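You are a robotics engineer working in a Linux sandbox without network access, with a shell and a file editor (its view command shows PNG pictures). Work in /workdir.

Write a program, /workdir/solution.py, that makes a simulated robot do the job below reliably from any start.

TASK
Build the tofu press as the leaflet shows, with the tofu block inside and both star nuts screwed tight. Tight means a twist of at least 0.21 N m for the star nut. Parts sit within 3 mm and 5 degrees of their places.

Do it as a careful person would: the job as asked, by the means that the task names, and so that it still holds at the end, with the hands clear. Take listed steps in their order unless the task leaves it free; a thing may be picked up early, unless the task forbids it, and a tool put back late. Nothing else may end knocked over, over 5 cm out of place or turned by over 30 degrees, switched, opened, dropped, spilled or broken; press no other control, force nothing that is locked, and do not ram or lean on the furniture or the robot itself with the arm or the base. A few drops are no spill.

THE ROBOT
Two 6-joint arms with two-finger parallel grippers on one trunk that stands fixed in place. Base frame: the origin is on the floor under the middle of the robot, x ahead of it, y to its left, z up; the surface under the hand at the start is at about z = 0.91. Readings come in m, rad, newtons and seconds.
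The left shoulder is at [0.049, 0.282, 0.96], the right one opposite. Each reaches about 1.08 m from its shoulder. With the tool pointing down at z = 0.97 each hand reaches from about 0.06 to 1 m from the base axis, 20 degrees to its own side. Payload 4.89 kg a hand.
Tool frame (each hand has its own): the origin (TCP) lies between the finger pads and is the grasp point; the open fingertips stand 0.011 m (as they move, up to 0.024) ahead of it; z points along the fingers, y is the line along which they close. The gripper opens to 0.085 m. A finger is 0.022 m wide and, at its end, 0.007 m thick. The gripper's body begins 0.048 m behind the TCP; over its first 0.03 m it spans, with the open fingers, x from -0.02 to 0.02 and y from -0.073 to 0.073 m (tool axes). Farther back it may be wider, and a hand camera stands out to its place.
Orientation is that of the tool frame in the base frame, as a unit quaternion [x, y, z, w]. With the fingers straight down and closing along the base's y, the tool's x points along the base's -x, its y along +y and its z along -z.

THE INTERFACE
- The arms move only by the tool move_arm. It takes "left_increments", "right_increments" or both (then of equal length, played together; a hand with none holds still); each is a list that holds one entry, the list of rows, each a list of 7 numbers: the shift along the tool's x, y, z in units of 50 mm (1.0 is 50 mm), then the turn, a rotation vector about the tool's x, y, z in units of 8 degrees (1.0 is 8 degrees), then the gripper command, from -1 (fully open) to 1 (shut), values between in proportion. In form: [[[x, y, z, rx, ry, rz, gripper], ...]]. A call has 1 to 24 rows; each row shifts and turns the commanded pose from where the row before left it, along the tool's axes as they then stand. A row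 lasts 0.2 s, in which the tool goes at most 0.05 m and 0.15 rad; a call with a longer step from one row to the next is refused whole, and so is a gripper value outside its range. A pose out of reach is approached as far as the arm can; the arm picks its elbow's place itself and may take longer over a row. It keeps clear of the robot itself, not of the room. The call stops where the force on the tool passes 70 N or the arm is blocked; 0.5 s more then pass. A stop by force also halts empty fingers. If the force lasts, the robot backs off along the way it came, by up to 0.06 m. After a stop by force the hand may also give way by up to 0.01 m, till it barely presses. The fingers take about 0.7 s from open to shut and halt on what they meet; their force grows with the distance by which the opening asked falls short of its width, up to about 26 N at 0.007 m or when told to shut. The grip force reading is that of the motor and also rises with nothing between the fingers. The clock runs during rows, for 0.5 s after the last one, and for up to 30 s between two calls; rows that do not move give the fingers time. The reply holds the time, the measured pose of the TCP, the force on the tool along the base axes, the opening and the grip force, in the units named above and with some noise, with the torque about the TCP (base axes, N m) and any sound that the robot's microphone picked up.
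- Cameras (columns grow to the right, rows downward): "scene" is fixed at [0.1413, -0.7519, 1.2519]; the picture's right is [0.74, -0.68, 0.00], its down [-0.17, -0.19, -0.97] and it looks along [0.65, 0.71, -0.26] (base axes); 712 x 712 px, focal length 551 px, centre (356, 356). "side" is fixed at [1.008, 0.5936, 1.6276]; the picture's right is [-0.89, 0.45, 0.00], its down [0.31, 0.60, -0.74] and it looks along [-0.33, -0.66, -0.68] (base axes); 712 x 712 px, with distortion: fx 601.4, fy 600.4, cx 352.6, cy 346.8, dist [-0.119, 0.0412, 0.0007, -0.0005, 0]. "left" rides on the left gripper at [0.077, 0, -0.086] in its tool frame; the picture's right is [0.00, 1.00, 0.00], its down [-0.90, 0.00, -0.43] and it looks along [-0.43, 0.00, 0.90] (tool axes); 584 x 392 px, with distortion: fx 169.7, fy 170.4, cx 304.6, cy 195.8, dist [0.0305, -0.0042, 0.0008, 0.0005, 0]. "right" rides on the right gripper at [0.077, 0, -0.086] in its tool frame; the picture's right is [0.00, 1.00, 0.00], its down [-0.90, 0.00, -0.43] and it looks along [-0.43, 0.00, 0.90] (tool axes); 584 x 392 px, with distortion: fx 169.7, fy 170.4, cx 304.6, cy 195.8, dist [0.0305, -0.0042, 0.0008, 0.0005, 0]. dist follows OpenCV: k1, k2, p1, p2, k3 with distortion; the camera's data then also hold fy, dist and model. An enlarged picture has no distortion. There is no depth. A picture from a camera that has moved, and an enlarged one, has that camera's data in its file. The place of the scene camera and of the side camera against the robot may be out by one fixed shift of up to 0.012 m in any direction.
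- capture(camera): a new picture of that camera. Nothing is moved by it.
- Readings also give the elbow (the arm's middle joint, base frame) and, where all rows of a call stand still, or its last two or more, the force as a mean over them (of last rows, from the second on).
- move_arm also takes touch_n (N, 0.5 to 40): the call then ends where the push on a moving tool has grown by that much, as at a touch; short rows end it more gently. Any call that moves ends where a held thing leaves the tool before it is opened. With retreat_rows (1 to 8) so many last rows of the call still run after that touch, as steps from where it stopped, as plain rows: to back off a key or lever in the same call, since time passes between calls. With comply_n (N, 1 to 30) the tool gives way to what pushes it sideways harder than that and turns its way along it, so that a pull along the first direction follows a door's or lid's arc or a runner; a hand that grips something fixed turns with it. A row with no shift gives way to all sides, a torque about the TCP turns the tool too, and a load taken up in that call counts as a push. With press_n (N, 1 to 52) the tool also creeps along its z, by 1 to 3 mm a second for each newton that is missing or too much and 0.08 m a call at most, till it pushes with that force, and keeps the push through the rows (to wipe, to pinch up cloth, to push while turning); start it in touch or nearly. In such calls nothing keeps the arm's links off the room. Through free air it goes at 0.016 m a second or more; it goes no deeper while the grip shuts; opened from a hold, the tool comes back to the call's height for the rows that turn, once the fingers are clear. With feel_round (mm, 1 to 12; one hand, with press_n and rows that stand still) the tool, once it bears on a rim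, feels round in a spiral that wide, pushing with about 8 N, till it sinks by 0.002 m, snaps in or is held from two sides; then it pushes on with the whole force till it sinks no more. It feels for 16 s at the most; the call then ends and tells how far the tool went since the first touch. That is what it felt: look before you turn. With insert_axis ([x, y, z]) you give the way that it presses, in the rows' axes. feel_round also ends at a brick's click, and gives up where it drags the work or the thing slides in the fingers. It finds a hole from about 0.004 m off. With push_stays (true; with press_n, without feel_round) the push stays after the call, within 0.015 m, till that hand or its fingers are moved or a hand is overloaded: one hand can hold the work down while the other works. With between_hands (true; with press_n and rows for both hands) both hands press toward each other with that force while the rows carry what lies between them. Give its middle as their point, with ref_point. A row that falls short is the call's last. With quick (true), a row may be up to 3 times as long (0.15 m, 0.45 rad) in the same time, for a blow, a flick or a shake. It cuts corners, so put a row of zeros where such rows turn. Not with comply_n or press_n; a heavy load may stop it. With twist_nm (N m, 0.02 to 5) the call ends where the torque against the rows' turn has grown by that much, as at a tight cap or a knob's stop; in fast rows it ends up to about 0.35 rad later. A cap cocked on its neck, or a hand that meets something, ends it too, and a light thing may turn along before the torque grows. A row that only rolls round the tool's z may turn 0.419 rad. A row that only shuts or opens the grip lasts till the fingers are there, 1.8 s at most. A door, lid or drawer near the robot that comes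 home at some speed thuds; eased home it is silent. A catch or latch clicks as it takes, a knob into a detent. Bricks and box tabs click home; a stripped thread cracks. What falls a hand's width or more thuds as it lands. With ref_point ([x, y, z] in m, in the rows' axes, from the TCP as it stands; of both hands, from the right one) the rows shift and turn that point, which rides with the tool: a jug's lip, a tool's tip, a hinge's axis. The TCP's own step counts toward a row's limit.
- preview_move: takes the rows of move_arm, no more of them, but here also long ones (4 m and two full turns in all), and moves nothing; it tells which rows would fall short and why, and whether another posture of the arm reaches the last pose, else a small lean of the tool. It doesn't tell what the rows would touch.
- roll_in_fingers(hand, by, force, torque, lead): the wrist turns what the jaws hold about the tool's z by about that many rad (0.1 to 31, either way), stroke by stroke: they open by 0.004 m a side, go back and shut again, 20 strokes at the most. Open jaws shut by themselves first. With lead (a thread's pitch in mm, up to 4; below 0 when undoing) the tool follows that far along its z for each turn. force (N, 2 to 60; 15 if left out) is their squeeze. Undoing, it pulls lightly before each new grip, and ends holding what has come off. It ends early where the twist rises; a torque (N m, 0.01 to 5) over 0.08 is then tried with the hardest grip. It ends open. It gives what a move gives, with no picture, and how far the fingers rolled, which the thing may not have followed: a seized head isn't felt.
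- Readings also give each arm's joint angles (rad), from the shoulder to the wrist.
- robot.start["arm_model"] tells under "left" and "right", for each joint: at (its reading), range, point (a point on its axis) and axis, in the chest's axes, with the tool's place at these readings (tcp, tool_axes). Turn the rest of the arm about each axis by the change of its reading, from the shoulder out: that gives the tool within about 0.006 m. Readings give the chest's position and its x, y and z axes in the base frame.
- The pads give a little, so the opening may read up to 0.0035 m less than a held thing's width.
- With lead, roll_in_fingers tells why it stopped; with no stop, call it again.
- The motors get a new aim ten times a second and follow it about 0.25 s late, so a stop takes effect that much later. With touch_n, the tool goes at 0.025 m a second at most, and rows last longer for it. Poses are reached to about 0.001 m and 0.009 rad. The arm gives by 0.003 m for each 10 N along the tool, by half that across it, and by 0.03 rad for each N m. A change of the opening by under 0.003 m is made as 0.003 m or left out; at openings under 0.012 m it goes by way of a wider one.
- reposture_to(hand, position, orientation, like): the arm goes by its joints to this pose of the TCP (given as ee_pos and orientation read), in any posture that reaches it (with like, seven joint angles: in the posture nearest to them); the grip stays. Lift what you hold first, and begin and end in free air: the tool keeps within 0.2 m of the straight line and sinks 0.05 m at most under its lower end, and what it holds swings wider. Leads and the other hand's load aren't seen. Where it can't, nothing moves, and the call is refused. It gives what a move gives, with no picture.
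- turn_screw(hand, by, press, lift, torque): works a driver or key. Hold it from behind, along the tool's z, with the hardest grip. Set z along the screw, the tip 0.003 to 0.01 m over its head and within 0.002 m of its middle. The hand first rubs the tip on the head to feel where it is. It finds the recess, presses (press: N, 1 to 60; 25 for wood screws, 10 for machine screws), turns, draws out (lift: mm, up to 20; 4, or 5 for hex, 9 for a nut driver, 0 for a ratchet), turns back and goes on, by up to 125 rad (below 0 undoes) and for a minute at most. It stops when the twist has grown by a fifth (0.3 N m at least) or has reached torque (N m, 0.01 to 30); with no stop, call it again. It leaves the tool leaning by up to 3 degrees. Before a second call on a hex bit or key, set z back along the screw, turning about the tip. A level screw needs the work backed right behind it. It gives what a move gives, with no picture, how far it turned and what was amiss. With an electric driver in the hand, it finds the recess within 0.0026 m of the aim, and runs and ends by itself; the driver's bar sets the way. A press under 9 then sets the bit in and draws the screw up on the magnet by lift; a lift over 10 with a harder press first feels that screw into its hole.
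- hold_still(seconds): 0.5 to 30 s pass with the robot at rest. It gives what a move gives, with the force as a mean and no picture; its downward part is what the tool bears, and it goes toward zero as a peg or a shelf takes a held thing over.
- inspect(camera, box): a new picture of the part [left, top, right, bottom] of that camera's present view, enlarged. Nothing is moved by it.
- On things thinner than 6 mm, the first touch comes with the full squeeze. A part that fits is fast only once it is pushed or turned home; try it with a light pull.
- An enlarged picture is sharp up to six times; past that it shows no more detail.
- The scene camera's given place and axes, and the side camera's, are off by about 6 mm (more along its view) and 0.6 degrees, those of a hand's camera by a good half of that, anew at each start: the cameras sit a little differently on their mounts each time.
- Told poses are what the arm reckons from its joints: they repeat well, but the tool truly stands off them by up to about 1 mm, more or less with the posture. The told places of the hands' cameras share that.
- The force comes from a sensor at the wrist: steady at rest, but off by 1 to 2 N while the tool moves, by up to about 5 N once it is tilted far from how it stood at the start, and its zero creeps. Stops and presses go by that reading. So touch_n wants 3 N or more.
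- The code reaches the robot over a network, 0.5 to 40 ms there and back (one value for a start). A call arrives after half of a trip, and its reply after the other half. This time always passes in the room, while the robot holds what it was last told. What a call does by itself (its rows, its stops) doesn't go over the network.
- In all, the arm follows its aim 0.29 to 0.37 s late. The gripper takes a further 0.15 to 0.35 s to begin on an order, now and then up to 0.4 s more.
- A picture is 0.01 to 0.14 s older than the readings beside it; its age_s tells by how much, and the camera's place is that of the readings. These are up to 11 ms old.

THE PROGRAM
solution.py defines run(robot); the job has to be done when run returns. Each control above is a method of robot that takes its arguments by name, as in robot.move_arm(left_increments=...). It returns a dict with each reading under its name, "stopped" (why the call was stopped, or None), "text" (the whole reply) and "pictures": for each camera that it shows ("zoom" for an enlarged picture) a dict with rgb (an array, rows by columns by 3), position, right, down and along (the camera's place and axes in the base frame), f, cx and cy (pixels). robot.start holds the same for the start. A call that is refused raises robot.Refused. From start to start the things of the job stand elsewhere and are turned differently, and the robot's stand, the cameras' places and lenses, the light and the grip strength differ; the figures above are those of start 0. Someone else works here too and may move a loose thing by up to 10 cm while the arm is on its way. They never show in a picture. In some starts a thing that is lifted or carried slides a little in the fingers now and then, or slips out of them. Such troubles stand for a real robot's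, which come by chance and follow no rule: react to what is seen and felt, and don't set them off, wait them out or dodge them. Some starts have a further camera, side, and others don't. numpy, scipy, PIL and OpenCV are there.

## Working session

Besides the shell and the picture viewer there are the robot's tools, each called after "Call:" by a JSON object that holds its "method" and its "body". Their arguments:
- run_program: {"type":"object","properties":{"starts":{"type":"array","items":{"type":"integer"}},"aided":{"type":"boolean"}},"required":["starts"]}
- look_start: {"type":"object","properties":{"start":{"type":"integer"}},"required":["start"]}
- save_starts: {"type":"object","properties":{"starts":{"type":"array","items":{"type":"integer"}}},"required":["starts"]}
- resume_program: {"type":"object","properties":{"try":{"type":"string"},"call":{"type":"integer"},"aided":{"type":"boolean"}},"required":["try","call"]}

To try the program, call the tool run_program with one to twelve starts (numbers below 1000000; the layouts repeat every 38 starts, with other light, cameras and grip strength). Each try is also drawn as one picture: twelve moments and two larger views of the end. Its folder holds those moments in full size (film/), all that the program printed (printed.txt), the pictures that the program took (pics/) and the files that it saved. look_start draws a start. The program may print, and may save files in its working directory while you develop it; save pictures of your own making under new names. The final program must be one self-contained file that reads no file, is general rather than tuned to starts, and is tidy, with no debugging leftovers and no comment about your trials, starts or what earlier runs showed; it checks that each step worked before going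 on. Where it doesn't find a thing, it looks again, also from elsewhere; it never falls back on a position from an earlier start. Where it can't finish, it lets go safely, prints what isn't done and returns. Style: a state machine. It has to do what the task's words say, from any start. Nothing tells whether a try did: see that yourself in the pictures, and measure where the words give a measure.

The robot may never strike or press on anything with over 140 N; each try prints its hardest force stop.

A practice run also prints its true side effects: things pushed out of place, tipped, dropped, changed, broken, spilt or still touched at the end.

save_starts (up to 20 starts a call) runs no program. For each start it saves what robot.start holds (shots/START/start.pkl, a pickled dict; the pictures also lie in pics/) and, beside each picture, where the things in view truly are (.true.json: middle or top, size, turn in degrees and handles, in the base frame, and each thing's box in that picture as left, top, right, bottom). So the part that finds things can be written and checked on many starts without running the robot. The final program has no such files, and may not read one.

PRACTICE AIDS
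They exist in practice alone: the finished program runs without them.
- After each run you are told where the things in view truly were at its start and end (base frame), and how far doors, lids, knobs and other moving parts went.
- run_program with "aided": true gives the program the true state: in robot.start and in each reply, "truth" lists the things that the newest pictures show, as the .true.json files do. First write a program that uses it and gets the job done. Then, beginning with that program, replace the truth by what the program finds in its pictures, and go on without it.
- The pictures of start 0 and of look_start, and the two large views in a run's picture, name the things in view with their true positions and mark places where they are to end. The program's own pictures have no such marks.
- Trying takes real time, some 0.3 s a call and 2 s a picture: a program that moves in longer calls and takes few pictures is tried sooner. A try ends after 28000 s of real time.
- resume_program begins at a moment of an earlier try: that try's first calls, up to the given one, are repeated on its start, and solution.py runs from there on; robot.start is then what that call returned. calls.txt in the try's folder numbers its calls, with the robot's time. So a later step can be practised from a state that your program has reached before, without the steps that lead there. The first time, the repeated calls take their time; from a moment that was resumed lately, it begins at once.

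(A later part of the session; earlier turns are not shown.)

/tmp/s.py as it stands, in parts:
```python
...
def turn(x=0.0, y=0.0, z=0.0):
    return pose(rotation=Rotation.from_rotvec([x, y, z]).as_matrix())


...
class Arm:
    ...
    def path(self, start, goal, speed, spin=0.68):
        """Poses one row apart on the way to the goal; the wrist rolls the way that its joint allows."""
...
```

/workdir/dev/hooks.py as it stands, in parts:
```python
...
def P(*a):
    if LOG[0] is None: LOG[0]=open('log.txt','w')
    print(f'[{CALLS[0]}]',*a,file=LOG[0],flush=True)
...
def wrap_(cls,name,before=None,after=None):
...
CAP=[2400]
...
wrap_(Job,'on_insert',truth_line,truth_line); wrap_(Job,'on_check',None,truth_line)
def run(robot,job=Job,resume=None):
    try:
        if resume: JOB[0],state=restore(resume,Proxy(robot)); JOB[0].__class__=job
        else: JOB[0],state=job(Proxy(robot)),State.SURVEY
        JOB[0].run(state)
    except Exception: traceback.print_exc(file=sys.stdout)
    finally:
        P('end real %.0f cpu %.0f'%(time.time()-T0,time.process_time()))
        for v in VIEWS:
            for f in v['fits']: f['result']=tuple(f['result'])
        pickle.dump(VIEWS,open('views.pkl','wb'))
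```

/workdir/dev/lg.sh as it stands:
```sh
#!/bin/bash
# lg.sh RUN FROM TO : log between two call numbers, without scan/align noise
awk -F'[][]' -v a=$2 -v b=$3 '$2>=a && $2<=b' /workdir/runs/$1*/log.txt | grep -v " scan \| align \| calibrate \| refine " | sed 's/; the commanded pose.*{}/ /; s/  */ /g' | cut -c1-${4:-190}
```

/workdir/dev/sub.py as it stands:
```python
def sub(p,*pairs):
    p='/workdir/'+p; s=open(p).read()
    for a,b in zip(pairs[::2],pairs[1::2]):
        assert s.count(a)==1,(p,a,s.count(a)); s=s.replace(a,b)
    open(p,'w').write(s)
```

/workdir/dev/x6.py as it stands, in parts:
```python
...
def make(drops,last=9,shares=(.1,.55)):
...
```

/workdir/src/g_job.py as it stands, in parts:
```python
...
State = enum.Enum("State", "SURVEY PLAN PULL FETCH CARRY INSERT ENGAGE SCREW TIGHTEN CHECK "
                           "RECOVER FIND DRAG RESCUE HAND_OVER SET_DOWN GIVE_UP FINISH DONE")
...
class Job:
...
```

Call:
{"method": "resume_program", "body": {"try": "046_start76", "call": 229, "aided": true}}

```text
start 76: the program ran to its end; ended at 839 s after 79 calls; force stops 0; side effects: none; picture: runs/048_start76/film.png
truly, at the start (base frame, m): press base middle [0.752, -0.055, 0.967], turned -142.0 degrees; long mould board middle [0.916, 0.116, 0.943], turned -143.0 degrees; short mould board middle [0.863, 0.186, 0.94], turned -143.0 degrees; long mould board middle [0.942, 0.081, 0.943], turned -143.0 degrees; short mould board middle [0.89, 0.151, 0.94], turned -143.0 degrees; drain grid middle [0.546, -0.325, 0.914], turned -71.0 degrees; tofu block middle [0.534, -0.16, 0.931], turned -112.0 degrees; pressing lid middle [0.628, -0.234, 0.926], turned 133.0 degrees; press bar middle [0.634, 0.017, 0.917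], turned -130.0 degrees; star nut middle [0.464, -0.27, 0.921], turned -90.0 degrees; star nut middle [0.393, -0.21, 0.921], turned 48.0 degrees; tofu dish middle [0.534, -0.16, 0.915], turned -112.0 degrees; trivet middle [0.707, -0.396, 0.919], turned -135.0 degrees; measuring jug middle [0.87, -0.233, 0.982], turned -105.0 degrees
truly, at the end (base frame, m): press base middle [0.732, -0.064, 0.967], turned -143.0 degrees; long mould board middle [0.712, -0.036, 0.952], turned -143.0 degrees; short mould board middle [0.692, -0.093, 0.955], turned 127.0 degrees; long mould board middle [0.753, -0.09, 0.952], turned -143.0 degrees; short mould board middle [0.772, -0.033, 0.955], turned 127.0 degrees; pressing lid middle [0.734, -0.063, 0.988], turned -143.0 degrees; press bar middle [0.732, -0.064, 1.011], turned -143.0 degrees; star nut middle [0.801, -0.012, 1.029], turned -4.0 degrees; star nut middle [0.664, -0.116, 1.029], turned 114.0 degrees
truly, parts that move: kitchen scale tare button slides from 0 (shut) to 2 (open) mm: -0 at the start, -0 to -0 on the way, -0 at the end
fetch: the fingers missed the star nut
The press is built.
```

```bash
cd /workdir; python - <<'E'
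import sys; sys.path.insert(0,'dev')
from sub import sub
sub('dev/hooks.py','def run(robot,job=Job,resume=None):','''def inside_line(s,*a):
    tr={t['name']:t for t in s.arm.robot.last.get('truth') or []}
    if 'press base' in tr and s.step>5:
        b=tr['press base']; R=turn(z=-b['yaw']*DEG)[:3,:3]
        P('   inside base',b['centre'][:2],b['yaw'],*[f"{n[:4]} {(R@(np.array(tr[n]['centre'])-b['centre']))[:2]/MM}" for n in('tofu block','pressing lid','drain grid') if n in tr])
wrap_(Job,'on_pull',None,inside_line); wrap_(Job,'on_check',None,inside_line); wrap_(Job,'on_carry',None,inside_line)
def run(robot,job=Job,resume=None):''')
E
cat > solution.py <<'E'
import sys; sys.path.insert(0,'/workdir/dev')
import hooks
from hooks import *
class X(Job):
    def on_plan(s):
        for c in('scene','left','right'): s.arm.robot.capture(camera=c); hooks.inside_line(s)
        return Job.on_plan(s) if s.step<9 else State.DONE
def run(robot): hooks.run(robot,X,resume='/workdir/runs/046_start76/states/229.pkl')
E
```

```text
(no output)
```

Call:
{"method": "resume_program", "body": {"try": "046_start76", "call": 229, "aided": true}}

```text
start 76: the program ran to its end; ended at 597 s after 44 calls; force stops 0; side effects: none; picture: runs/049_start76/film.png
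truly, at the start (base frame, m): press base middle [0.752, -0.055, 0.967], turned -142.0 degrees; long mould board middle [0.916, 0.116, 0.943], turned -143.0 degrees; short mould board middle [0.863, 0.186, 0.94], turned -143.0 degrees; long mould board middle [0.942, 0.081, 0.943], turned -143.0 degrees; short mould board middle [0.89, 0.151, 0.94], turned -143.0 degrees; drain grid middle [0.546, -0.325, 0.914], turned -71.0 degrees; tofu block middle [0.534, -0.16, 0.931], turned -112.0 degrees; pressing lid middle [0.628, -0.234, 0.926], turned 133.0 degrees; press bar middle [0.634, 0.017, 0.917], turned -130.0 degrees; star nut middle [0.464, -0.27, 0.921], turned -90.0 degrees; star nut middle [0.393, -0.21, 0.921], turned 48.0 degrees; tofu dish middle [0.534, -0.16, 0.915], turned -112.0 degrees; trivet middle [0.707, -0.396, 0.919], turned -135.0 degrees; measuring jug middle [0.87, -0.233, 0.982], turned -105.0 degrees
truly, at the end (base frame, m): press base middle [0.735, -0.063, 0.967], turned -144.0 degrees; long mould board middle [0.715, -0.035, 0.952], turned -144.0 degrees; short mould board middle [0.695, -0.092, 0.955], turned 126.0 degrees; long mould board middle [0.756, -0.09, 0.952], turned -144.0 degrees; short mould board middle [0.776, -0.032, 0.955], turned 126.0 degrees; pressing lid middle [0.737, -0.062, 0.988], turned -143.0 degrees; press bar middle [0.735, -0.063, 1.011], turned -144.0 degrees; star nut middle [0.805, -0.012, 1.029], turned -3.0 degrees; star nut middle [0.393, -0.21, 0.921], turned 48.0 degrees; kitchen scale tare button middle [0.919, -0.063, 0.929], slid to -0.0 (shut 0.0, open 0.002); board rack middle [0.893, 0.126, 0.917], turned -142.0 degrees; measuring jug middle [0.87, -0.233, 0.982], turned -105.0 degrees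; kitchen scale middle [1.018, -0.085, 0.919], turned -135.0 degrees; lid middle [1.104, 0.115, 1.093], turned -135.0 degrees; tofu dish middle [0.534, -0.16, 0.915], turned -112.0 degrees; soy sauce bottle middle [1.104, 0.115, 1.004], turned -135.0 degrees
truly, parts that move: kitchen scale tare button slides from 0 (shut) to 2 (open) mm: -0 at the start, -0 to -0 on the way, -0 at the end
```

```bash
cd /workdir; grep "inside\|==\|pull\|feel\|!" runs/049_start76/log.txt | cut -c1-170
```

```text
[229] == PULL step 8 right sim 0 real 1 cpu 1
[234]      feel False short [-0.34 -0.04 -0.42] F [ 0.  -0.9  0.2] M [0.14 0.   0.01]
[240]    inside base [0.733, -0.069] -142.0 tofu [-1.4  -0.17] pres [-1.4  -0.17]
[241]    ! capture None {'taken': ''}
[241]    inside base [0.733, -0.069] -142.0 tofu [-1.4  -0.17] pres [-1.4  -0.17]
[242]    ! capture None {'taken': ''}
[242]    inside base [0.733, -0.069] -142.0 tofu [-1.4  -0.17] pres [-1.4  -0.17]
[243]    ! capture None {'taken': ''}
[243]    inside base [0.733, -0.069] -142.0 tofu [-1.4  -0.17] pres [-1.4  -0.17]
[243] == PLAN step 8 right sim 419.6 real 32 cpu 2
[243] == FETCH step 8 right sim 419.6 real 33 cpu 2
[248]      feel False short [-0.7  -0.    0.03] F [0.3 0.6 0.1] M [-0.05  0.03  0.01]
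[251] == CARRY step 8 right sim 435.6 real 49 cpu 2
[255]    inside base [0.733, -0.069] -142.0 pres [-1.4  -0.17]
[255] == ENGAGE step 8 right sim 441.9 real 59 cpu 3
[257]      feel False short [ 0.01 -0.13 -0.37] F [ 0.2  0.2 -0.9] M [0.01 0.01 0.  ]
[260] == SCREW step 8 right sim 449.0 real 75 cpu 4
[261]    ! roll_in_fingers None {'fingers rolled': 16.581, 'strokes': 6} rF [0.2, 0.0, 0.6] gap 0.0444
[262]    ! roll_in_fingers the twist at the wrist rose to the torque asked for {'fingers rolled': 13.858, 'strokes': 7} rF [0.6, -0.1, 0.1] gap 0.0447
[262] == TIGHTEN step 8 right sim 586.6 real 347 cpu 4
[268] == CHECK step 8 right sim 596.0 real 373 cpu 4
[270]    inside base [0.735, -0.063] -144.0 pres [-2.21  0.37]
[271]    ! capture None {'taken': ''}
[271]    inside base [0.735, -0.063] -144.0 pres [-2.21  0.37]
[272]    ! capture None {'taken': ''}
[272]    inside base [0.735, -0.063] -144.0 pres [-2.21  0.37]
[273]    ! capture None {'taken': ''}
[273]    inside base [0.735, -0.063] -144.0 pres [-2.21  0.37]
```

```bash
cd /workdir; grep -h -B1 "left the tool" runs/04[3-6]_*/log.txt | grep -c PRINT; for f in runs/0{3[0-9],4[0-6]}_*/log.txt; do awk -v f=$f '/== /{st=$3" "$5} /INJECT/{inj=1} /== CHECK/{inj=0} /PRINT.*left the tool/{if(!inj){match($0,/row [0-9]+/); print substr(f,6,12), st, substr($0,RSTART,RLENGTH)}}' $f; done 2>/dev/null | tr '\n' ';'
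cat > solution.py <<'E'
import sys; sys.path.insert(0,'/workdir/dev')
from x6 import *
hooks.CAP[0]=3600
def run(robot): hooks.run(robot,make({K%4,4+K%6},last=4+K%6,shares=(.05,.5)))
E
```

```text
8
031_start1/l CARRY 5 row 7;031_start19/ CARRY 3 row 11;031_start32/ CARRY 1 row 6;031_start7/l FETCH 5 row 5;042_start54/ CARRY 2 row 6;045_start66/ CARRY 0 row 18;045_start66/ FETCH 5 row 5;045_start68/ CARRY 4 row 19;045_start70/ CARRY 3 row 6;045_start73/ CARRY 2 row 24;045_start73/ CARRY 4 row 19;046_start78/ FETCH 8 row 1;046_start81/ CARRY 4 row 6;
```

Call:
{"method": "run_program", "body": {"starts": [88,89,90,91,92,93,94,95,96,97,98,99], "aided": true}}

```text
start 88: the program ran to its end; ended at 1527 s after 405 calls; force stops 0; side effects: none; picture: runs/050_start88/film.png
truly, at the start (base frame, m): press base middle [0.716, 0.088, 0.967], turned 44.0 degrees; long mould board middle [0.867, 0.288, 0.943], turned -138.0 degrees; short mould board middle [0.809, 0.354, 0.94], turned -138.0 degrees; long mould board middle [0.897, 0.256, 0.943], turned -138.0 degrees; short mould board middle [0.838, 0.321, 0.94], turned -138.0 degrees; drain grid middle [0.514, -0.151, 0.914], turned 64.0 degrees; tofu block middle [0.491, 0.059, 0.931], turned -141.0 degrees; pressing lid middle [0.608, -0.06, 0.926], turned -55.0 degrees; press bar middle [0.66, 0.212, 0.917], turned -148.0 degrees; star nut middle [0.423, -0.023, 0.921], turned -43.0 degrees; star nut middle [0.446, -0.099, 0.921], turned -80.0 degrees; tofu dish middle [0.491, 0.059, 0.915], turned -141.0 degrees; trivet middle [0.672, -0.219, 0.919], turned -135.0 degrees; measuring jug middle [0.834, -0.057, 0.982], turned -105.0 degrees
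truly, at the end (base frame, m): press base middle [0.716, 0.088, 0.967], turned 44.0 degrees; long mould board middle [0.693, 0.112, 0.952], turned -136.0 degrees; short mould board middle [0.68, 0.053, 0.955], turned 134.0 degrees; long mould board middle [0.74, 0.064, 0.952], turned -136.0 degrees; short mould board middle [0.752, 0.123, 0.955], turned 134.0 degrees; drain grid middle [0.717, 0.088, 0.934], turned 44.0 degrees; tofu block middle [0.716, 0.088, 0.955], turned -136.0 degrees; pressing lid middle [0.716, 0.088, 0.988], turned 44.0 degrees; press bar middle [0.716, 0.087, 1.011], turned -136.0 degrees; star nut middle [0.423, -0.023, 0.921], turned -43.0 degrees; star nut middle [0.137, 0.09, 0.057], turned -147.0 degrees
truly, parts that move: kitchen scale tare button slides from 0 (shut) to 2 (open) mm: -0 at the start, -0 to -0 on the way, -0 at the end; dial turns from 0 (shut) to 355 (open) degrees: 0 at the start, 0 to 0 on the way, 0 at the end
carry: the long board is not seen in the fingers
fetch: stopped in row 4 (left hand): the held thing left the tool; the commanded pose is now the measured one
carry: the star nut is not seen in the fingers
find: the star nut was not found
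find: the star nut was not found
Not done: star nut, star nut

start 89: the program ran to its end; ended at 991 s after 345 calls; force stops 0; side effects: none; picture: runs/050_start89/film.png
truly, at the start (base frame, m): press base middle [0.713, 0.085, 0.967], turned -136.0 degrees; long mould board middle [0.913, 0.264, 0.943], turned -149.0 degrees; short mould board middle [0.867, 0.339, 0.94], turned -149.0 degrees; long mould board middle [0.936, 0.227, 0.943], turned -149.0 degrees; short mould board middle [0.89, 0.302, 0.94], turned -149.0 degrees; drain grid middle [0.549, -0.112, 0.914], turned -43.0 degrees; tofu block middle [0.534, 0.011, 0.931], turned -135.0 degrees; pressing lid middle [0.629, -0.071, 0.926], turned -135.0 degrees; press bar middle [0.664, 0.19, 0.917], turned -136.0 degrees; star nut middle [0.508, -0.177, 0.921], turned -87.0 degrees; star nut middle [0.428, -0.116, 0.921], turned 131.0 degrees; tofu dish middle [0.534, 0.011, 0.915], turned -135.0 degrees; trivet middle [0.707, -0.255, 0.919], turned -135.0 degrees
truly, at the end (base frame, m): press base middle [0.711, 0.084, 0.967], turned -137.0 degrees; long mould board middle [0.688, 0.109, 0.952], turned -137.0 degrees; short mould board middle [0.674, 0.05, 0.955], turned 133.0 degrees; long mould board middle [0.735, 0.06, 0.952], turned -137.0 degrees; short mould board middle [0.748, 0.119, 0.955], turned 133.0 degrees; drain grid middle [0.711, 0.085, 0.934], turned 43.0 degrees; tofu block middle [0.711, 0.084, 0.955], turned -136.0 degrees; pressing lid middle [0.712, 0.085, 0.988], turned -137.0 degrees; press bar middle [0.711, 0.085, 1.011], turned -137.0 degrees; star nut middle [0.774, 0.143, 1.029], turned 2.0 degrees; star nut middle [0.649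, 0.025, 1.029], turned 174.0 degrees
truly, parts that move: kitchen scale tare button slides from 0 (shut) to 2 (open) mm: -0 at the start, -0 to -0 on the way, -0 at the end
carry: the long board is not seen in the fingers
carry: the star nut is not seen in the fingers
The press is built.

start 90: the program ran to its end; ended at 686 s after 239 calls; force stops 0; side effects: none; picture: runs/050_start90/film.png
truly, at the start (base frame, m): press base middle [0.772, -0.039, 0.967], turned -127.0 degrees; long mould board middle [0.952, 0.182, 0.943], turned -116.0 degrees; short mould board middle [0.872, 0.221, 0.94], turned -116.0 degrees; long mould board middle [0.991, 0.163, 0.943], turned -116.0 degrees; short mould board middle [0.912, 0.202, 0.94], turned -116.0 degrees; drain grid middle [0.579, -0.266, 0.914], turned 1.0 degrees; tofu block middle [0.569, -0.095, 0.931], turned -135.0 degrees; pressing lid middle [0.662, -0.171, 0.926], turned -30.0 degrees; press bar middle [0.701, 0.083, 0.917], turned 47.0 degrees; star nut middle [0.466, -0.167, 0.921], turned -106.0 degrees; star nut middle [0.459, -0.245, 0.921], turned -22.0 degrees; tofu dish middle [0.569, -0.095, 0.915], turned -135.0 degrees; trivet middle [0.743, -0.36, 0.919], turned -135.0 degrees
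truly, at the end (base frame, m): press base middle [0.769, -0.03, 0.967], turned -131.0 degrees; long mould board middle [0.795, -0.052, 0.952], turned -131.0 degrees; short mould board middle [0.736, -0.068, 0.955], turned 139.0 degrees; long mould board middle [0.743, -0.008, 0.952], turned -131.0 degrees; short mould board middle [0.802, 0.008, 0.955], turned -41.0 degrees; drain grid middle [0.769, -0.03, 0.934], turned 49.0 degrees; tofu block middle [0.569, -0.095, 0.931], turned -135.0 degrees; pressing lid middle [0.662, -0.171, 0.926], turned -30.0 degrees; press bar middle [0.701, 0.083, 0.917], turned 47.0 degrees; star nut middle [0.466, -0.167, 0.921], turned -106.0 degrees; star nut middle [0.459, -0.245, 0.921], turned -22.0 degrees
truly, parts that move: kitchen scale tare button slides from 0 (shut) to 2 (open) mm: -0 at the start, -0 to -0 on the way, -0 at the end
carry: the short board is not seen in the fingers
fetch: the short board is not where it was
carry: the drain grid is not seen in the fingers
The press is built.

start 91: the program ran to its end; ended at 1641 s after 315 calls; force stops 0; side effects: tp short0 on the floor; picture: runs/050_start91/film.png
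truly, at the start (base frame, m): press base middle [0.777, -0.095, 0.967], turned -138.0 degrees; long mould board middle [0.917, 0.086, 0.943], turned -148.0 degrees; short mould board middle [0.871, 0.161, 0.94], turned -148.0 degrees; long mould board middle [0.94, 0.049, 0.943], turned -148.0 degrees; short mould board middle [0.894, 0.124, 0.94], turned -148.0 degrees; drain grid middle [0.553, -0.349, 0.914], turned -138.0 degrees; tofu block middle [0.563, -0.163, 0.931], turned -129.0 degrees; pressing lid middle [0.686, -0.252, 0.926], turned 107.0 degrees; press bar middle [0.693, -0.029, 0.917], turned -142.0 degrees; star nut middle [0.447, -0.232, 0.921], turned 75.0 degrees; star nut middle [0.52, -0.282, 0.921], turned -53.0 degrees; tofu dish middle [0.563, -0.163, 0.915], turned -129.0 degrees; trivet middle [0.743, -0.431, 0.919], turned -135.0 degrees
truly, at the end (base frame, m): press base middle [0.777, -0.095, 0.967], turned -138.0 degrees; long mould board middle [0.754, -0.07, 0.952], turned -138.0 degrees; short mould board middle [0.792, 0.559, 0.005], turned -105.0 degrees; long mould board middle [0.799, -0.121, 0.952], turned -138.0 degrees; short mould board middle [0.814, -0.062, 0.955], turned 132.0 degrees; drain grid middle [0.553, -0.349, 0.914], turned -138.0 degrees; tofu block middle [0.563, -0.163, 0.931], turned -129.0 degrees; pressing lid middle [0.686, -0.252, 0.926], turned 107.0 degrees; press bar middle [0.693, -0.029, 0.917], turned -142.0 degrees; star nut middle [0.447, -0.232, 0.921], turned 75.0 degrees; star nut middle [0.52, -0.282, 0.921], turned -53.0 degrees
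truly, parts that move: kitchen scale tare button slides from 0 (shut) to 2 (open) mm: -0 at the start, -0 to -0 on the way, -0 at the end; dial turns from 0 (shut) to 355 (open) degrees: 0 at the start, 0 to 0 on the way, 0 at the end
carry: the short board is not seen in the fingers
fetch: the short board is not where it was
plan: no way to take the short board
find: the short board was not found
Not done: short board, drain grid, tofu, lid, bar, star nut, star nut

start 92: the program ran to its end; ended at 848 s after 302 calls; force stops 0; side effects: none; picture: runs/050_start92/film.png
truly, at the start (base frame, m): press base middle [0.668, -0.013, 0.967], turned -134.0 degrees; long mould board middle [0.82, 0.195, 0.943], turned -145.0 degrees; short mould board middle [0.769, 0.267, 0.94], turned -145.0 degrees; long mould board middle [0.845, 0.159, 0.943], turned -145.0 degrees; short mould board middle [0.794, 0.231, 0.94], turned -145.0 degrees; drain grid middle [0.471, -0.246, 0.914], turned 60.0 degrees; tofu block middle [0.468, -0.105, 0.931], turned -139.0 degrees; pressing lid middle [0.554, -0.176, 0.926], turned 130.0 degrees; press bar middle [0.572, 0.109, 0.917], turned -135.0 degrees; star nut middle [0.351, -0.105, 0.921], turned -114.0 degrees; star nut middle [0.368, -0.194, 0.921], turned 169.0 degrees; tofu dish middle [0.468, -0.105, 0.915], turned -139.0 degrees; trivet middle [0.636, -0.325, 0.919], turned -135.0 degrees; board rack middle [0.807, 0.213, 0.916], turned -145.0 degrees; measuring jug middle [0.799, -0.162, 0.982], turned -105.0 degrees
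truly, at the end (base frame, m): press base middle [0.668, -0.012, 0.967], turned -134.0 degrees; long mould board middle [0.643, 0.012, 0.952], turned -134.0 degrees; short mould board middle [0.633, -0.048, 0.955], turned 136.0 degrees; long mould board middle [0.693, -0.035, 0.952], turned -134.0 degrees; short mould board middle [0.702, 0.025, 0.955], turned 136.0 degrees; drain grid middle [0.668, -0.011, 0.934], turned 46.0 degrees; tofu block middle [0.669, -0.012, 0.955], turned -134.0 degrees; pressing lid middle [0.668, -0.012, 0.988], turned -134.0 degrees; press bar middle [0.572, 0.109, 0.917], turned -135.0 degrees; star nut middle [0.351, -0.105, 0.921], turned -114.0 degrees; star nut middle [0.368, -0.194, 0.921], turned 169.0 degrees
truly, parts that move: kitchen scale tare button slides from 0 (shut) to 2 (open) mm: -0 at the start, -0 to -0 on the way, -0 at the end; dial turns from 0 (shut) to 355 (open) degrees: 0 at the start, 0 to 0 on the way, 0 at the end
carry: the long board is not seen in the fingers
carry: stopped in row 5 (left hand): the held thing left the tool; the commanded pose is now the measured one
carry: the long board is not seen in the fingers
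carry: the long board is not seen in the fingers
carry: the lid is not seen in the fingers
The press is built.

start 93: the program ran to its end; ended at 536 s after 246 calls; force stops 0; side effects: none; picture: runs/050_start93/film.png
truly, at the start (base frame, m): press base middle [0.725, -0.089, 0.967], turned -128.0 degrees; long mould board middle [0.892, 0.071, 0.943], turned -134.0 degrees; short mould board middle [0.828, 0.132, 0.94], turned -134.0 degrees; long mould board middle [0.923, 0.041, 0.943], turned -134.0 degrees; short mould board middle [0.86, 0.102, 0.94], turned -134.0 degrees; drain grid middle [0.5, -0.357, 0.914], turned 5.0 degrees; tofu block middle [0.47, -0.168, 0.931], turned -134.0 degrees; pressing lid middle [0.621, -0.218, 0.926], turned -32.0 degrees; press bar middle [0.616, -0.02, 0.917], turned -126.0 degrees; star nut middle [0.564, -0.284, 0.921], turned -16.0 degrees; star nut middle [0.387, -0.256, 0.921], turned -141.0 degrees; tofu dish middle [0.47, -0.168, 0.915], turned -134.0 degrees; trivet middle [0.672, -0.431, 0.919], turned -135.0 degrees; measuring jug middle [0.834, -0.269, 0.982], turned -105.0 degrees
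truly, at the end (base frame, m): press base middle [0.725, -0.089, 0.967], turned -128.0 degrees; long mould board middle [0.698, -0.068, 0.952], turned -128.0 degrees; short mould board middle [0.693, -0.128, 0.955], turned 142.0 degrees; long mould board middle [0.751, -0.11, 0.952], turned -128.0 degrees; short mould board middle [0.755, -0.049, 0.955], turned 142.0 degrees; drain grid middle [0.724, -0.09, 0.934], turned 51.0 degrees; tofu block middle [0.725, -0.089, 0.955], turned -128.0 degrees; pressing lid middle [0.725, -0.089, 0.988], turned 52.0 degrees; press bar middle [0.724, -0.089, 1.011], turned -128.0 degrees; star nut middle [0.564, -0.284, 0.921], turned -16.0 degrees; star nut middle [0.387, -0.256, 0.921], turned -141.0 degrees
truly, parts that move: kitchen scale tare button slides from 0 (shut) to 2 (open) mm: -0 at the start, -0 to -0 on the way, -0 at the end
carry: the long board is not seen in the fingers
carry: the bar is not seen in the fingers
The press is built.

start 94: the program ran to its end; ended at 869 s after 332 calls; force stops 0; side effects: none; picture: runs/050_start94/film.png
truly, at the start (base frame, m): press base middle [0.767, 0.056, 0.967], turned -132.0 degrees; long mould board middle [0.938, 0.243, 0.943], turned -109.0 degrees; short mould board middle [0.855, 0.271, 0.94], turned -109.0 degrees; long mould board middle [0.98, 0.229, 0.943], turned -109.0 degrees; short mould board middle [0.896, 0.257, 0.94], turned -109.0 degrees; drain grid middle [0.59, -0.243, 0.914], turned -144.0 degrees; tofu block middle [0.586, -0.051, 0.931], turned -143.0 degrees; pressing lid middle [0.668, -0.116, 0.926], turned -139.0 degrees; press bar middle [0.692, 0.117, 0.917], turned -136.0 degrees; star nut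 middle [0.492, -0.113, 0.921], turned -156.0 degrees; star nut middle [0.403, -0.105, 0.921], turned 81.0 degrees; tofu dish middle [0.586, -0.051, 0.915], turned -143.0 degrees
truly, at the end (base frame, m): press base middle [0.767, 0.057, 0.967], turned -131.0 degrees; long mould board middle [0.741, 0.079, 0.952], turned -131.0 degrees; short mould board middle [0.8, 0.095, 0.955], turned 139.0 degrees; long mould board middle [0.792, 0.034, 0.952], turned -131.0 degrees; short mould board middle [0.734, 0.019, 0.955], turned -41.0 degrees; drain grid middle [0.767, 0.057, 0.934], turned -131.0 degrees; tofu block middle [0.766, 0.057, 0.955], turned -131.0 degrees; pressing lid middle [0.766, 0.057, 0.988], turned -131.0 degrees; press bar middle [0.767, 0.057, 1.011], turned -131.0 degrees; star nut middle [0.824, 0.121, 1.029], turned 126.0 degrees; star nut middle [0.403, -0.105, 0.921], turned 81.0 degrees
truly, parts that move: kitchen scale tare button slides from 0 (shut) to 2 (open) mm: -0 at the start, -0 to -0 on the way, -0 at the end
carry: the short board is not seen in the fingers
carry: the star nut is not seen in the fingers
The press is built.

start 95: the program ran to its end; ended at 1277 s after 415 calls; force stops 0; side effects: none; picture: runs/050_start95/film.png
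truly, at the start (base frame, m): press base middle [0.745, 0.145, 0.967], turned -146.0 degrees; long mould board middle [0.902, 0.316, 0.943], turned -144.0 degrees; short mould board middle [0.851, 0.387, 0.94], turned -144.0 degrees; long mould board middle [0.928, 0.28, 0.943], turned -144.0 degrees; short mould board middle [0.877, 0.352, 0.94], turned -144.0 degrees; drain grid middle [0.525, -0.151, 0.914], turned -41.0 degrees; tofu block middle [0.538, 0.086, 0.931], turned -135.0 degrees; pressing lid middle [0.588, -0.028, 0.926], turned 127.0 degrees; press bar middle [0.662, 0.251, 0.917], turned -138.0 degrees; star nut middle [0.456, 0.033, 0.921], turned 8.0 degrees; star nut middle [0.477, -0.084, 0.921], turned 128.0 degrees; tofu dish middle [0.538, 0.086, 0.915], turned -135.0 degrees
truly, at the end (base frame, m): press base middle [0.74, 0.149, 0.967], turned -149.0 degrees; long mould board middle [0.723, 0.177, 0.952], turned -149.0 degrees; short mould board middle [0.696, 0.123, 0.955], turned 121.0 degrees; long mould board middle [0.758, 0.119, 0.952], turned -149.0 degrees; short mould board middle [0.783, 0.174, 0.955], turned 121.0 degrees; drain grid middle [0.739, 0.149, 0.934], turned 30.0 degrees; tofu block middle [0.739, 0.148, 0.955], turned -149.0 degrees; pressing lid middle [0.739, 0.148, 0.988], turned -149.0 degrees; press bar middle [0.74, 0.148, 1.011], turned -149.0 degrees; star nut middle [0.667, 0.104, 1.029], turned 169.0 degrees; star nut middle [0.814, 0.193, 1.029], turned 172.0 degrees
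truly, parts that move: kitchen scale tare button slides from 0 (shut) to 2 (open) mm: -0 at the start, -0 to -0 on the way, -0 at the end
carry: the short board is not seen in the fingers
carry: stopped in row 7 (left hand): the held thing left the tool; the commanded pose is now the measured one
carry: stopped in row 5 (left hand): the held thing left the tool; the commanded pose is now the measured one
carry: the star nut is not seen in the fingers
The press is built.

start 96: the program ran to its end; ended at 721 s after 267 calls; force stops 0; side effects: none; picture: runs/050_start96/film.png
truly, at the start (base frame, m): press base middle [0.759, -0.047, 0.967], turned -132.0 degrees; long mould board middle [0.932, 0.125, 0.943], turned -146.0 degrees; short mould board middle [0.883, 0.198, 0.94], turned -146.0 degrees; long mould board middle [0.957, 0.089, 0.943], turned -146.0 degrees; short mould board middle [0.907, 0.162, 0.94], turned -146.0 degrees; drain grid middle [0.546, -0.307, 0.914], turned -154.0 degrees; tofu block middle [0.542, -0.111, 0.931], turned -134.0 degrees; pressing lid middle [0.643, -0.209, 0.926], turned -15.0 degrees; press bar middle [0.683, 0.058, 0.917], turned -145.0 degrees; star nut middle [0.482, -0.234, 0.921], turned -127.0 degrees; star nut middle [0.394, -0.248, 0.921], turned 159.0 degrees; tofu dish middle [0.542, -0.111, 0.915], turned -134.0 degrees
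truly, at the end (base frame, m): press base middle [0.759, -0.047, 0.967], turned -132.0 degrees; long mould board middle [0.734, -0.023, 0.952], turned -132.0 degrees; short mould board middle [0.726, -0.083, 0.955], turned 138.0 degrees; long mould board middle [0.785, -0.069, 0.952], turned 48.0 degrees; short mould board middle [0.793, -0.008, 0.955], turned 138.0 degrees; drain grid middle [0.76, -0.045, 0.934], turned -132.0 degrees; tofu block middle [0.542, -0.111, 0.931], turned -134.0 degrees; pressing lid middle [0.643, -0.209, 0.926], turned -15.0 degrees; press bar middle [0.683, 0.058, 0.917], turned -145.0 degrees; star nut middle [0.481, -0.231, 0.921], turned -118.0 degrees; star nut middle [0.394, -0.248, 0.921], turned 159.0 degrees
truly, parts that move: kitchen scale tare button slides from 0 (shut) to 2 (open) mm: -0 at the start, -0 to -0 on the way, -0 at the end; dial turns from 0 (shut) to 355 (open) degrees: 0 at the start, 0 to 0 on the way, 0 at the end
carry: the long board is not seen in the fingers
fetch: stopped in row 4 (left hand): the held thing left the tool; the commanded pose is now the measured one
carry: the drain grid is not seen in the fingers
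fetch: stopped in row 5 (right hand): the held thing left the tool; the commanded pose is now the measured one
The press is built.

start 97: the program ran to its end; ended at 532 s after 222 calls; force stops 0; side effects: none; picture: runs/050_start97/film.png
truly, at the start (base frame, m): press base middle [0.808, 0.113, 0.967], turned -133.0 degrees; long mould board middle [0.924, 0.285, 0.943], turned -135.0 degrees; short mould board middle [0.863, 0.348, 0.94], turned -135.0 degrees; long mould board middle [0.955, 0.254, 0.943], turned -135.0 degrees; short mould board middle [0.894, 0.316, 0.94], turned -135.0 degrees; drain grid middle [0.565, -0.117, 0.914], turned 154.0 degrees; tofu block middle [0.57, 0.057, 0.931], turned -134.0 degrees; pressing lid middle [0.664, -0.081, 0.926], turned 140.0 degrees; press bar middle [0.709, 0.203, 0.917], turned -145.0 degrees; star nut middle [0.696, 0.002, 0.921], turned 155.0 degrees; star nut middle [0.521, -0.036, 0.921], turned 145.0 degrees; tofu dish middle [0.57, 0.057, 0.915], turned -134.0 degrees; trivet middle [0.743, -0.219, 0.919], turned -135.0 degrees
truly, at the end (base frame, m): press base middle [0.808, 0.113, 0.967], turned -133.0 degrees; long mould board middle [0.783, 0.136, 0.952], turned -133.0 degrees; short mould board middle [0.774, 0.076, 0.955], turned 137.0 degrees; long mould board middle [0.833, 0.09, 0.952], turned -133.0 degrees; short mould board middle [0.842, 0.15, 0.955], turned 137.0 degrees; drain grid middle [0.809, 0.113, 0.934], turned -134.0 degrees; tofu block middle [0.808, 0.113, 0.955], turned -133.0 degrees; pressing lid middle [0.664, -0.081, 0.926], turned 140.0 degrees; press bar middle [0.709, 0.203, 0.917], turned -145.0 degrees; star nut middle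 [0.696, 0.002, 0.921], turned 155.0 degrees; star nut middle [0.521, -0.036, 0.921], turned 145.0 degrees
truly, parts that move: kitchen scale tare button slides from 0 (shut) to 2 (open) mm: -0 at the start, -0 to -0 on the way, -0 at the end
carry: the long board is not seen in the fingers
carry: the tofu is not seen in the fingers
The press is built.

start 98: the program ran to its end; ended at 554 s after 256 calls; force stops 0; side effects: none; picture: runs/050_start98/film.png
truly, at the start (base frame, m): press base middle [0.641, 0.021, 0.967], turned -139.0 degrees; long mould board middle [0.787, 0.193, 0.943], turned -127.0 degrees; short mould board middle [0.717, 0.245, 0.94], turned -127.0 degrees; long mould board middle [0.823, 0.167, 0.943], turned -127.0 degrees; short mould board middle [0.752, 0.219, 0.94], turned -127.0 degrees; drain grid middle [0.43, -0.235, 0.914], turned -78.0 degrees; tofu block middle [0.408, -0.024, 0.931], turned -135.0 degrees; pressing lid middle [0.467, -0.119, 0.926], turned 151.0 degrees; press bar middle [0.537, 0.137, 0.917], turned -135.0 degrees; star nut middle [0.331, -0.102, 0.921], turned -58.0 degrees; star nut middle [0.374, -0.144, 0.921], turned 39.0 degrees; trivet middle [0.601, -0.29, 0.919], turned -135.0 degrees; measuring jug middle [0.764, -0.127, 0.982], turned -105.0 degrees; tofu dish middle [0.408, -0.024, 0.915], turned -135.0 degrees; press leaflet middle [0.874, -0.357, 1.043], turned -137.0 degrees; board rack middle [0.77, 0.206, 0.916], turned -127.0 degrees
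truly, at the end (base frame, m): press base middle [0.641, 0.021, 0.967], turned -139.0 degrees; long mould board middle [0.619, 0.047, 0.952], turned -139.0 degrees; short mould board middle [0.603, -0.011, 0.955], turned 130.0 degrees; long mould board middle [0.664, -0.004, 0.952], turned -139.0 degrees; short mould board middle [0.679, 0.055, 0.955], turned -49.0 degrees; drain grid middle [0.641, 0.021, 0.934], turned -141.0 degrees; tofu block middle [0.642, 0.021, 0.955], turned -139.0 degrees; pressing lid middle [0.641, 0.021, 0.988], turned -139.0 degrees; press bar middle [0.537, 0.137, 0.917], turned -135.0 degrees; star nut middle [0.331, -0.102, 0.921], turned -58.0 degrees; star nut middle [0.374, -0.144, 0.921], turned 39.0 degrees
truly, parts that move: kitchen scale tare button slides from 0 (shut) to 2 (open) mm: -0 at the start, -0 to -0 on the way, -0 at the end; dial turns from 0 (shut) to 355 (open) degrees: 0 at the start, 0 to 0 on the way, 0 at the end
carry: the short board is not seen in the fingers
hand_over: the arm fell short
carry: the lid is not seen in the fingers
The press is built.

start 99: the program ran to its end; ended at 1285 s after 442 calls; force stops 1, the hardest at 70 N; side effects: none; picture: runs/050_start99/film.png
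truly, at the start (base frame, m): press base middle [0.668, 0.086, 0.967], turned -141.0 degrees; long mould board middle [0.8, 0.255, 0.943], turned -140.0 degrees; short mould board middle [0.744, 0.323, 0.94], turned -140.0 degrees; long mould board middle [0.828, 0.221, 0.943], turned -140.0 degrees; short mould board middle [0.772, 0.289, 0.94], turned -140.0 degrees; drain grid middle [0.452, -0.184, 0.914], turned -49.0 degrees; tofu block middle [0.452, 0.015, 0.931], turned -137.0 degrees; pressing lid middle [0.552, -0.055, 0.926], turned -118.0 degrees; press bar middle [0.578, 0.162, 0.917], turned -131.0 degrees; star nut middle [0.395, -0.066, 0.921], turned 58.0 degrees; star nut middle [0.467, -0.094, 0.921], turned -38.0 degrees; tofu dish middle [0.452, 0.015, 0.915], turned -137.0 degrees; trivet middle [0.636, -0.255, 0.919], turned -135.0 degrees; board rack middle [0.786, 0.272, 0.916], turned -140.0 degrees; measuring jug middle [0.799, -0.092, 0.982], turned -105.0 degrees
truly, at the end (base frame, m): press base middle [0.668, 0.086, 0.967], turned -141.0 degrees; long mould board middle [0.647, 0.112, 0.952], turned -141.0 degrees; short mould board middle [0.629, 0.053, 0.955], turned 129.0 degrees; long mould board middle [0.69, 0.059, 0.952], turned -141.0 degrees; short mould board middle [0.708, 0.117, 0.955], turned 129.0 degrees; drain grid middle [0.669, 0.087, 0.934], turned 39.0 degrees; tofu block middle [0.668, 0.086, 0.955], turned -141.0 degrees; pressing lid middle [0.668, 0.086, 0.988], turned -141.0 degrees; press bar middle [0.668, 0.086, 1.011], turned -141.0 degrees; star nut middle [0.395, -0.066, 0.921], turned 58.0 degrees; star nut middle [0.467, -0.094, 0.921], turned -38.0 degrees
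truly, parts that move: kitchen scale tare button slides from 0 (shut) to 2 (open) mm: -0 at the start, -0 to -0 on the way, -0 at the end; dial turns from 0 (shut) to 355 (open) degrees: 0 at the start, 0 to 0 on the way, 0 at the end
carry: the short board is not seen in the fingers
hand_over: the short board is not seen in the fingers
hand_over: the short board is not seen in the fingers
fetch: the drain grid is not where it was
carry: stopped in row 24 (right hand): the held thing left the tool; the commanded pose is now the measured one
fetch: the fingers missed the drain grid
rescue: the drain grid is not where it was
carry: the bar is not seen in the fingers
The press is built.
```

```bash
cd /workdir; python dev/sumlog.py 050 | sed 's/is not seen in the fingers/lost/g; s/stopped in row//g; s/the held thing left the tool/SLIP/g; s/ hand([^)]*)//g' | cut -c1-760
```

```text
050_start88 0l held0.16 {inj} {[40] carry: the long board lost} {found 0.78  tilt 1  [-0.26  1.26 -0.69] 0} | 1l | 2l {[103] fetch:  4 (left hand): SLIP; } {found 0.76  tilt 0  [-1.11  0.99 -0.45] 0} | 3l | 4l | 5l | 6l | 7l | 8r x0 held0.28 chk0.00 {inj} {[273] carry: the star nut lost} {found 0.00  tilt 0  [-24.26  77.66  -0.5 ] 0} {found 0.00  tilt 0  [-24.26  77.66  -0.5 ] 0} {found 0.00  tilt 0  [-24.26  77.66  -0.5 ] 0} {found 0.00  tilt 0  [-24.26  77.66  -0.5 ] 0} {found 0.00  tilt 0  [-24.26  77.66  -0.5 ] 0} {found 0.00  tilt 0  [-24.26  77.66  -0.5 ] 0} {found 0.00  tilt 0  [-24.26  77.66  -0.5 ] 0} {found 0.38  tilt 77  [ 48.37  -1.41 118.47] 0} {found 0.00  tilt 0  [-24.54  77.95  -0.6 ] 0} {found 0.00  tilt 0  [-24.55  78.33  -0.25] 0} 
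050_start89 0l | 1l held0.22 {inj} {[57] carry: the long board lost} {found 0.67  tilt 3  [ 0.    1.94 -4.86] 0} | 2l | 3l | 4l | 5l | 6l | 7l | 8l | 9l held0.25 {inj} {[273] carry: the star nut lost} {found 0.71  tilt 92  [ 0.8   0.15 -0.37] 90} {RESCUE} {HAND_OVER} {SET_DOWN} {found 0.80  tilt 1  [ 0.5   0.18 -0.56] 0} | [345] The press is built.  end real 2343 cpu 205
050_start90 0l {PULL} | 1l | 2l w0.54 held0.14 {inj} {[91] carry: the short board lost} {found 0.65  tilt 88  [ 0.53 -1.19 -0.09] 90} {RESCUE} {HAND_OVER} | 3l {PULL} {[146] fetch: the short board is not where it was} {found 0.55  tilt 7  [ 3.82 -3.73 -2.23] 14} {found 0.71  tilt 14  [ 1.38 -1.53 -1.2 ] 14} | 4r held0.24 {inj} {[200] carry: the drain grid lost} {found 0.49  tilt 1  [ 1.25  0.09 -0.57] 0} {found 0.74  tilt 1  [ 1.59 -0.36 -0.85] 0} | 5r x0 chk0.00 {[239] The press is built.}  end real 2056 cpu 285
050_start91 0r | 1l | 2l | 3r x0 held0.16 chk0.00 {inj} {[111] carry: the short board lost} {found 0.00  tilt 6  [ 30.76 -53.7  -24.38] 0} {found 0.00  tilt 2  [ 38.74 -56.17 -23.86] 0} {found 0.00  tilt 14  [ 47.27 -37.99 -24.71] 0} {found 0.00  tilt 3  [ 48.56 -43.79 -22.05] 0} {found 0.00  tilt 1  [ 33.6  -56.55 -24.08] 0} {found 0.26  tilt 165  [ -4.21   5.54 -35.11] 0} {found 0.30  tilt 46  [ 20.85  28.82 -28.06] 0} {found 0.44  tilt 92  [-19.41   7.77 165.31] 0} {found 0.00  tilt 0  [ -56.2 -221.6   15. ] 0} {found 0.59  tilt 80  [-41.12 -35.76 -37.1 ] 0} {[183] fetch: the short board is not where it was} {found 0.00  tilt 2  [ 36.62 -54.68 -29.06] 0} {found 0.00  tilt 4  [ 37.21 -54.08 -21.48] 0} {found 0.00  tilt 1  [ 34.67 -58.03 -24.68] 0} 
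050_start92 0l held0.25 {inj} {[36] carry: the long board lost} {found 0.51  tilt 6  [-1.48  1.2  -3.1 ] 10} {found 0.54  tilt 174  [-0.6   1.55  1.5 ] 10} {found 0.40  tilt 69  [ 28.29  21.59 -41.27] 10} {found 0.65  tilt 10  [0.78 0.39 1.25] 10} | 1l held0.38 {[94] carry:  5 (left hand): SLIP; } {found 0.61  tilt 1  [ 0.65  1.34 -0.07] 0} {[113] carry: the long board lost} {[117] carry: the long board lost} {SET_DOWN} {found 0.62  tilt 1  [1.18 0.64 0.25] 0} | 2l | 3l | 4l | 5l | 6l w0.54 held0.26 {inj} {[271] carry: the lid lost} {found 0.71  tilt 1  [ 1.51 -0.56 -0.78] 0} | 7l x0 chk0.00 {[302] The press is built.}  end real 2365 cpu 377
050_start93 0r | 1r held0.18 {inj} {[49] carry: the long board lost} {found 0.72  tilt 0  [ 0.61  2.1  -1.47] 0} | 2r | 3r | 4r | 5r | 6r | 7r held0.25 {inj} {[214] carry: the bar lost} {found 0.73  tilt 0  [-0.02  1.03  0.44] 0} | 8r x0 chk0.00 {[246] The press is built.}  end real 1631 cpu 169
050_start94 0l {PULL} | 1l | 2r held0.20 {inj} {[89] carry: the short board lost} {found 0.77  tilt 89  [ 0.26 -0.46 -0.25] 90} {RESCUE} {HAND_OVER} | 3l | 4l | 5l | 6l | 7l | 8l held0.36 {inj} {[272] carry: the star nut lost} {found 0.65  tilt 62  [ 0.82  0.07 -0.93] 60} {RESCUE} {SET_DOWN} {found 0.79  tilt 1  [ 0.47 -0.13 -1.04] 0} | 9l x0 chk0.00 {[332] The press is built.}  end real 2270 cpu 221
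050_start95 0l | 1l | 2l | 3r held0.12 {inj} {[110] carry: the short board lost} {found 0.80  tilt 91  [-0.68  0.4  -0.34] 90} {RESCUE} {HAND_OVER} | 4l {[163] carry:  7 (left hand): SLIP; } {found 0.80  tilt 1  [-0.18  0.29 -0.37] 0} | 5l | 6l | 7l | 8l {[279] carry:  5 (left hand): SLIP; } {found 0.81  tilt 60  [-0.55  0.65  0.89] 60} {RESCUE} {SET_DOWN} {found 0.82  tilt 0  [ 0.04 -0.24 -0.6 ] 0} | 9l held0.28 {inj} {[346] carry: the star nut lost} {found 0.76  tilt 89  [-0.5  -0.37  0.81] 90} {RESCUE} {HAND_OVER} {SET_DOWN} {found 0.82  tilt 0  [-0.11  0.17 -0.62] 0} | [415] The press is built.  end real 3107 cpu 348
050_start96 0r held0.16 {PULL} {PULL} {inj} {[54] carry: the long board lost} {found 0.62  tilt 1  [ 4.07  0.82 -3.48] 0} {RESCUE} {HAND_OVER} | 1l {[112] fetch:  4 (left hand): SLIP; } {found 0.71  tilt 1  [-1.21  0.62 -0.67] 0} | 2l | 3l | 4r held0.16 {inj} {[212] carry: the drain grid lost} {found 0.00  tilt 10  [-34.07  44.43  -4.03] 0} {found 0.73  tilt 1  [-0.31 -0.59 -1.94] 0} {[235] fetch:  5 (right hand): SLIP; } {found 0.75  tilt 1  [-0.48 -0.45 -2.04] 0} | 5r x0 chk0.00 {[267] The press is built.}  end real 2125 cpu 297
050_start97 0l | 1l held0.24 {inj} {[57] carry: the long board lost} {found 0.68  tilt 1  [-0.39  1.06  0.54] 0} | 2l | 3l | 4l | 5l held0.25 {inj} {[180] carry: the tofu lost} {found 0.42  tilt 2  [-0.59 -0.61  2.45] 0} {found 0.78  tilt 0  [-0.16  0.85 -0.66] 0} | 6l x0 chk0.00 {[222] The press is built.}  end real 1689 cpu 200
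050_start98 0r | 1r | 2r held0.13 {inj} {[81] carry: the short board lost} {found 0.75  tilt 89  [-1.1   0.81  0.64] 90} {RESCUE} {HAND_OVER} {[115] hand_over: the arm fell short} | 3r | 4r | 5r | 6r held0.20 {inj} {[225] carry: the lid lost} {found 0.71  tilt 1  [-0.52  0.12 -0.13] 0} | 7r x0 chk0.00 {[256] The press is built.}  end real 1564 cpu 159
050_start99 0l x2 al0.46 | 1l x2 | 2l | 3r x2 held0.21 {inj} {[123] carry: the short board lost} {found 0.62  tilt 90  [ 0.4  -1.11 -3.12] 90} {RESCUE} {HAND_OVER} {[143] hand_over: the short board lost} {SET_DOWN} {found 0.58  tilt 95  [ 0.84 -2.11 -3.09] 97} {found 0.00  tilt 3  [ 42.9  -53.41 -21.03] 0} {found 0.61  tilt 95  [ 0.72 -2.11 -2.78] 97} {RESCUE} {HAND_OVER} {[187] hand_over: the short board lost} {SET_DOWN} {found 0.80  tilt 85  [ 0.98 -1.29 -0.04] 85} {RESCUE} {HAND_OVER} | 4r {[245] fetch: the drain grid is not where it was} {found 0.80  tilt 1  [ 0.19 -0.38  0.05] 0} {[261] carry:  24 (right hand): SLIP; } {found 0.70  tilt 1  [ 1.06 -1.8  -0.15] 0} {[275] fetch: the fingers missed the drain grid} {found 0.64  tilt 78  [-0.57  5.71 
```

```bash
cd /workdir; dev/lg.sh 050_start99 123 200 170 | grep -v "^\[[0-9]*\] v.* search" | head -90
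```

```text
[123] v45 watch base r10 sup 0.64 firm 0.64 seen 0.73 d [ 0.19 0.35 0.2 0.2 0.01 -0.08] 
[123] v45+46 reckon short board r1 sup 0.09 firm 0.04 seen 0.77 d [-0.14 0.19 0.24 -0. 0. -0.01] 
[123] v45+46 reckon short board r10 sup 0.21 firm 0.13 seen 0.74 d [10.41 0.16 -5.15 0.02 -2.74 0.07] 
[123] PRINT carry: the short board is not seen in the fingers
[123] == RECOVER step 3 left sim 233.8 real 482 cpu 41
[124] grip 6.0 gap 0.006 0.1
[125] == FIND step 3 left sim 238.1 real 486 cpu 41
[131] search short board worth 0.62 at [0.746, 0.266, 0.931] tilt 90 truth short mould board [ 0.4 -1.11 -3.12] 90
[131] == PLAN step 3 left sim 268.9 real 756 cpu 89
[131] rescue 10.3 left w50 tip[42, 4, 25] z[0.0, 1.0, -0.0] c3.9 right w10 tip[-3, 0, 36] z[0.5, -0.0, -0.87] c5.4
[131] == RESCUE step 3 left sim 268.9 real 764 cpu 92
[133] v50 locate short board r1 sup 0.73 firm 0.73 seen 1.00 d [ 0.09 0.51 -0.03 -0.07 0.05 -0.22] 
[135] feel False short [ 0.43 -0.14 -0.45] F [0.3 0.2 0. ] M [-0.01 0.03 0.04]
[136] grip 0.0 gap 0.05 25.3
[138] == HAND_OVER step 3 left sim 313.4 real 807 cpu 92
[143] PRINT hand_over: the short board is not seen in the fingers
[143] == RECOVER step 3 left sim 328.7 real 833 cpu 93
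[144] grip 22.0 gap 0.022 0.1
[146] == SET_DOWN step 3 left sim 336.4 real 843 cpu 93
[151] ! move_arm stopped in row 13 (left hand): the force on the tool changed by as much as was asked lF [0.6, -0.7, -0.3] gap 0.05
[151] feel True short [-1.21 0.01 32.68] F [ 0.6 -0.7 -0.3] M [ 0.07 0.05 -0.11]
[152] grip 62.0 gap 0.062 0.0
[153] == FIND step 3 left sim 364.7 real 886 cpu 93
[160] search short board worth 0.58 at [0.556, 0.004, 0.933] tilt 95 truth short mould board [ 0.84 -2.11 -3.09] 97
[166] search short board worth 0.00 at [0.743, 0.325, 0.938] tilt 3 truth board rack [ 42.9 -53.41 -21.03] 0
[172] search short board worth 0.61 at [0.556, 0.004, 0.933] tilt 95 truth short mould board [ 0.72 -2.11 -2.78] 97
[172] == PLAN step 3 left sim 502.8 real 1650 cpu 225
[172] rescue 8.3 right w50 tip[42, 4, 25] z[0.0, 1.0, -0.0] c4.7 left w10 tip[-3, 0, 36] z[0.5, -0.0, -0.87] c2.7
[172] == RESCUE step 3 left sim 502.8 real 1657 cpu 227
[176] v62 locate short board r1 sup 0.82 firm 0.82 seen 1.00 d [-0.13 -0.1 0.1 0.12 -0.01 -0.04] 
[178] feel False short [ 0.41 0.25 -0.04] F [-0.3 0. 0.2] M [-0.01 -0.01 0.01]
[179] grip 0.0 gap 0.05 26.2
[181] == HAND_OVER step 3 right sim 548.3 real 1692 cpu 228
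[187] PRINT hand_over: the short board is not seen in the fingers
[187] == RECOVER step 3 right sim 563.5 real 1713 cpu 228
[188] grip 22.0 gap 0.022 0.0
[191] == SET_DOWN step 3 right sim 573.3 real 1727 cpu 228
[195] ! move_arm stopped in row 14 (right hand): the force on the tool changed by as much as was asked rF [-1.5, -4.4, 3.1] gap 0.05
[195] feel True short [ 0.48 -1.52 62.96] F [-1.5 -4.4 3.1] M [ 0.28 -0.14 -0.23]
[196] grip 62.0 gap 0.062 0.1
[197] == FIND step 3 right sim 596.2 real 1768 cpu 228
```

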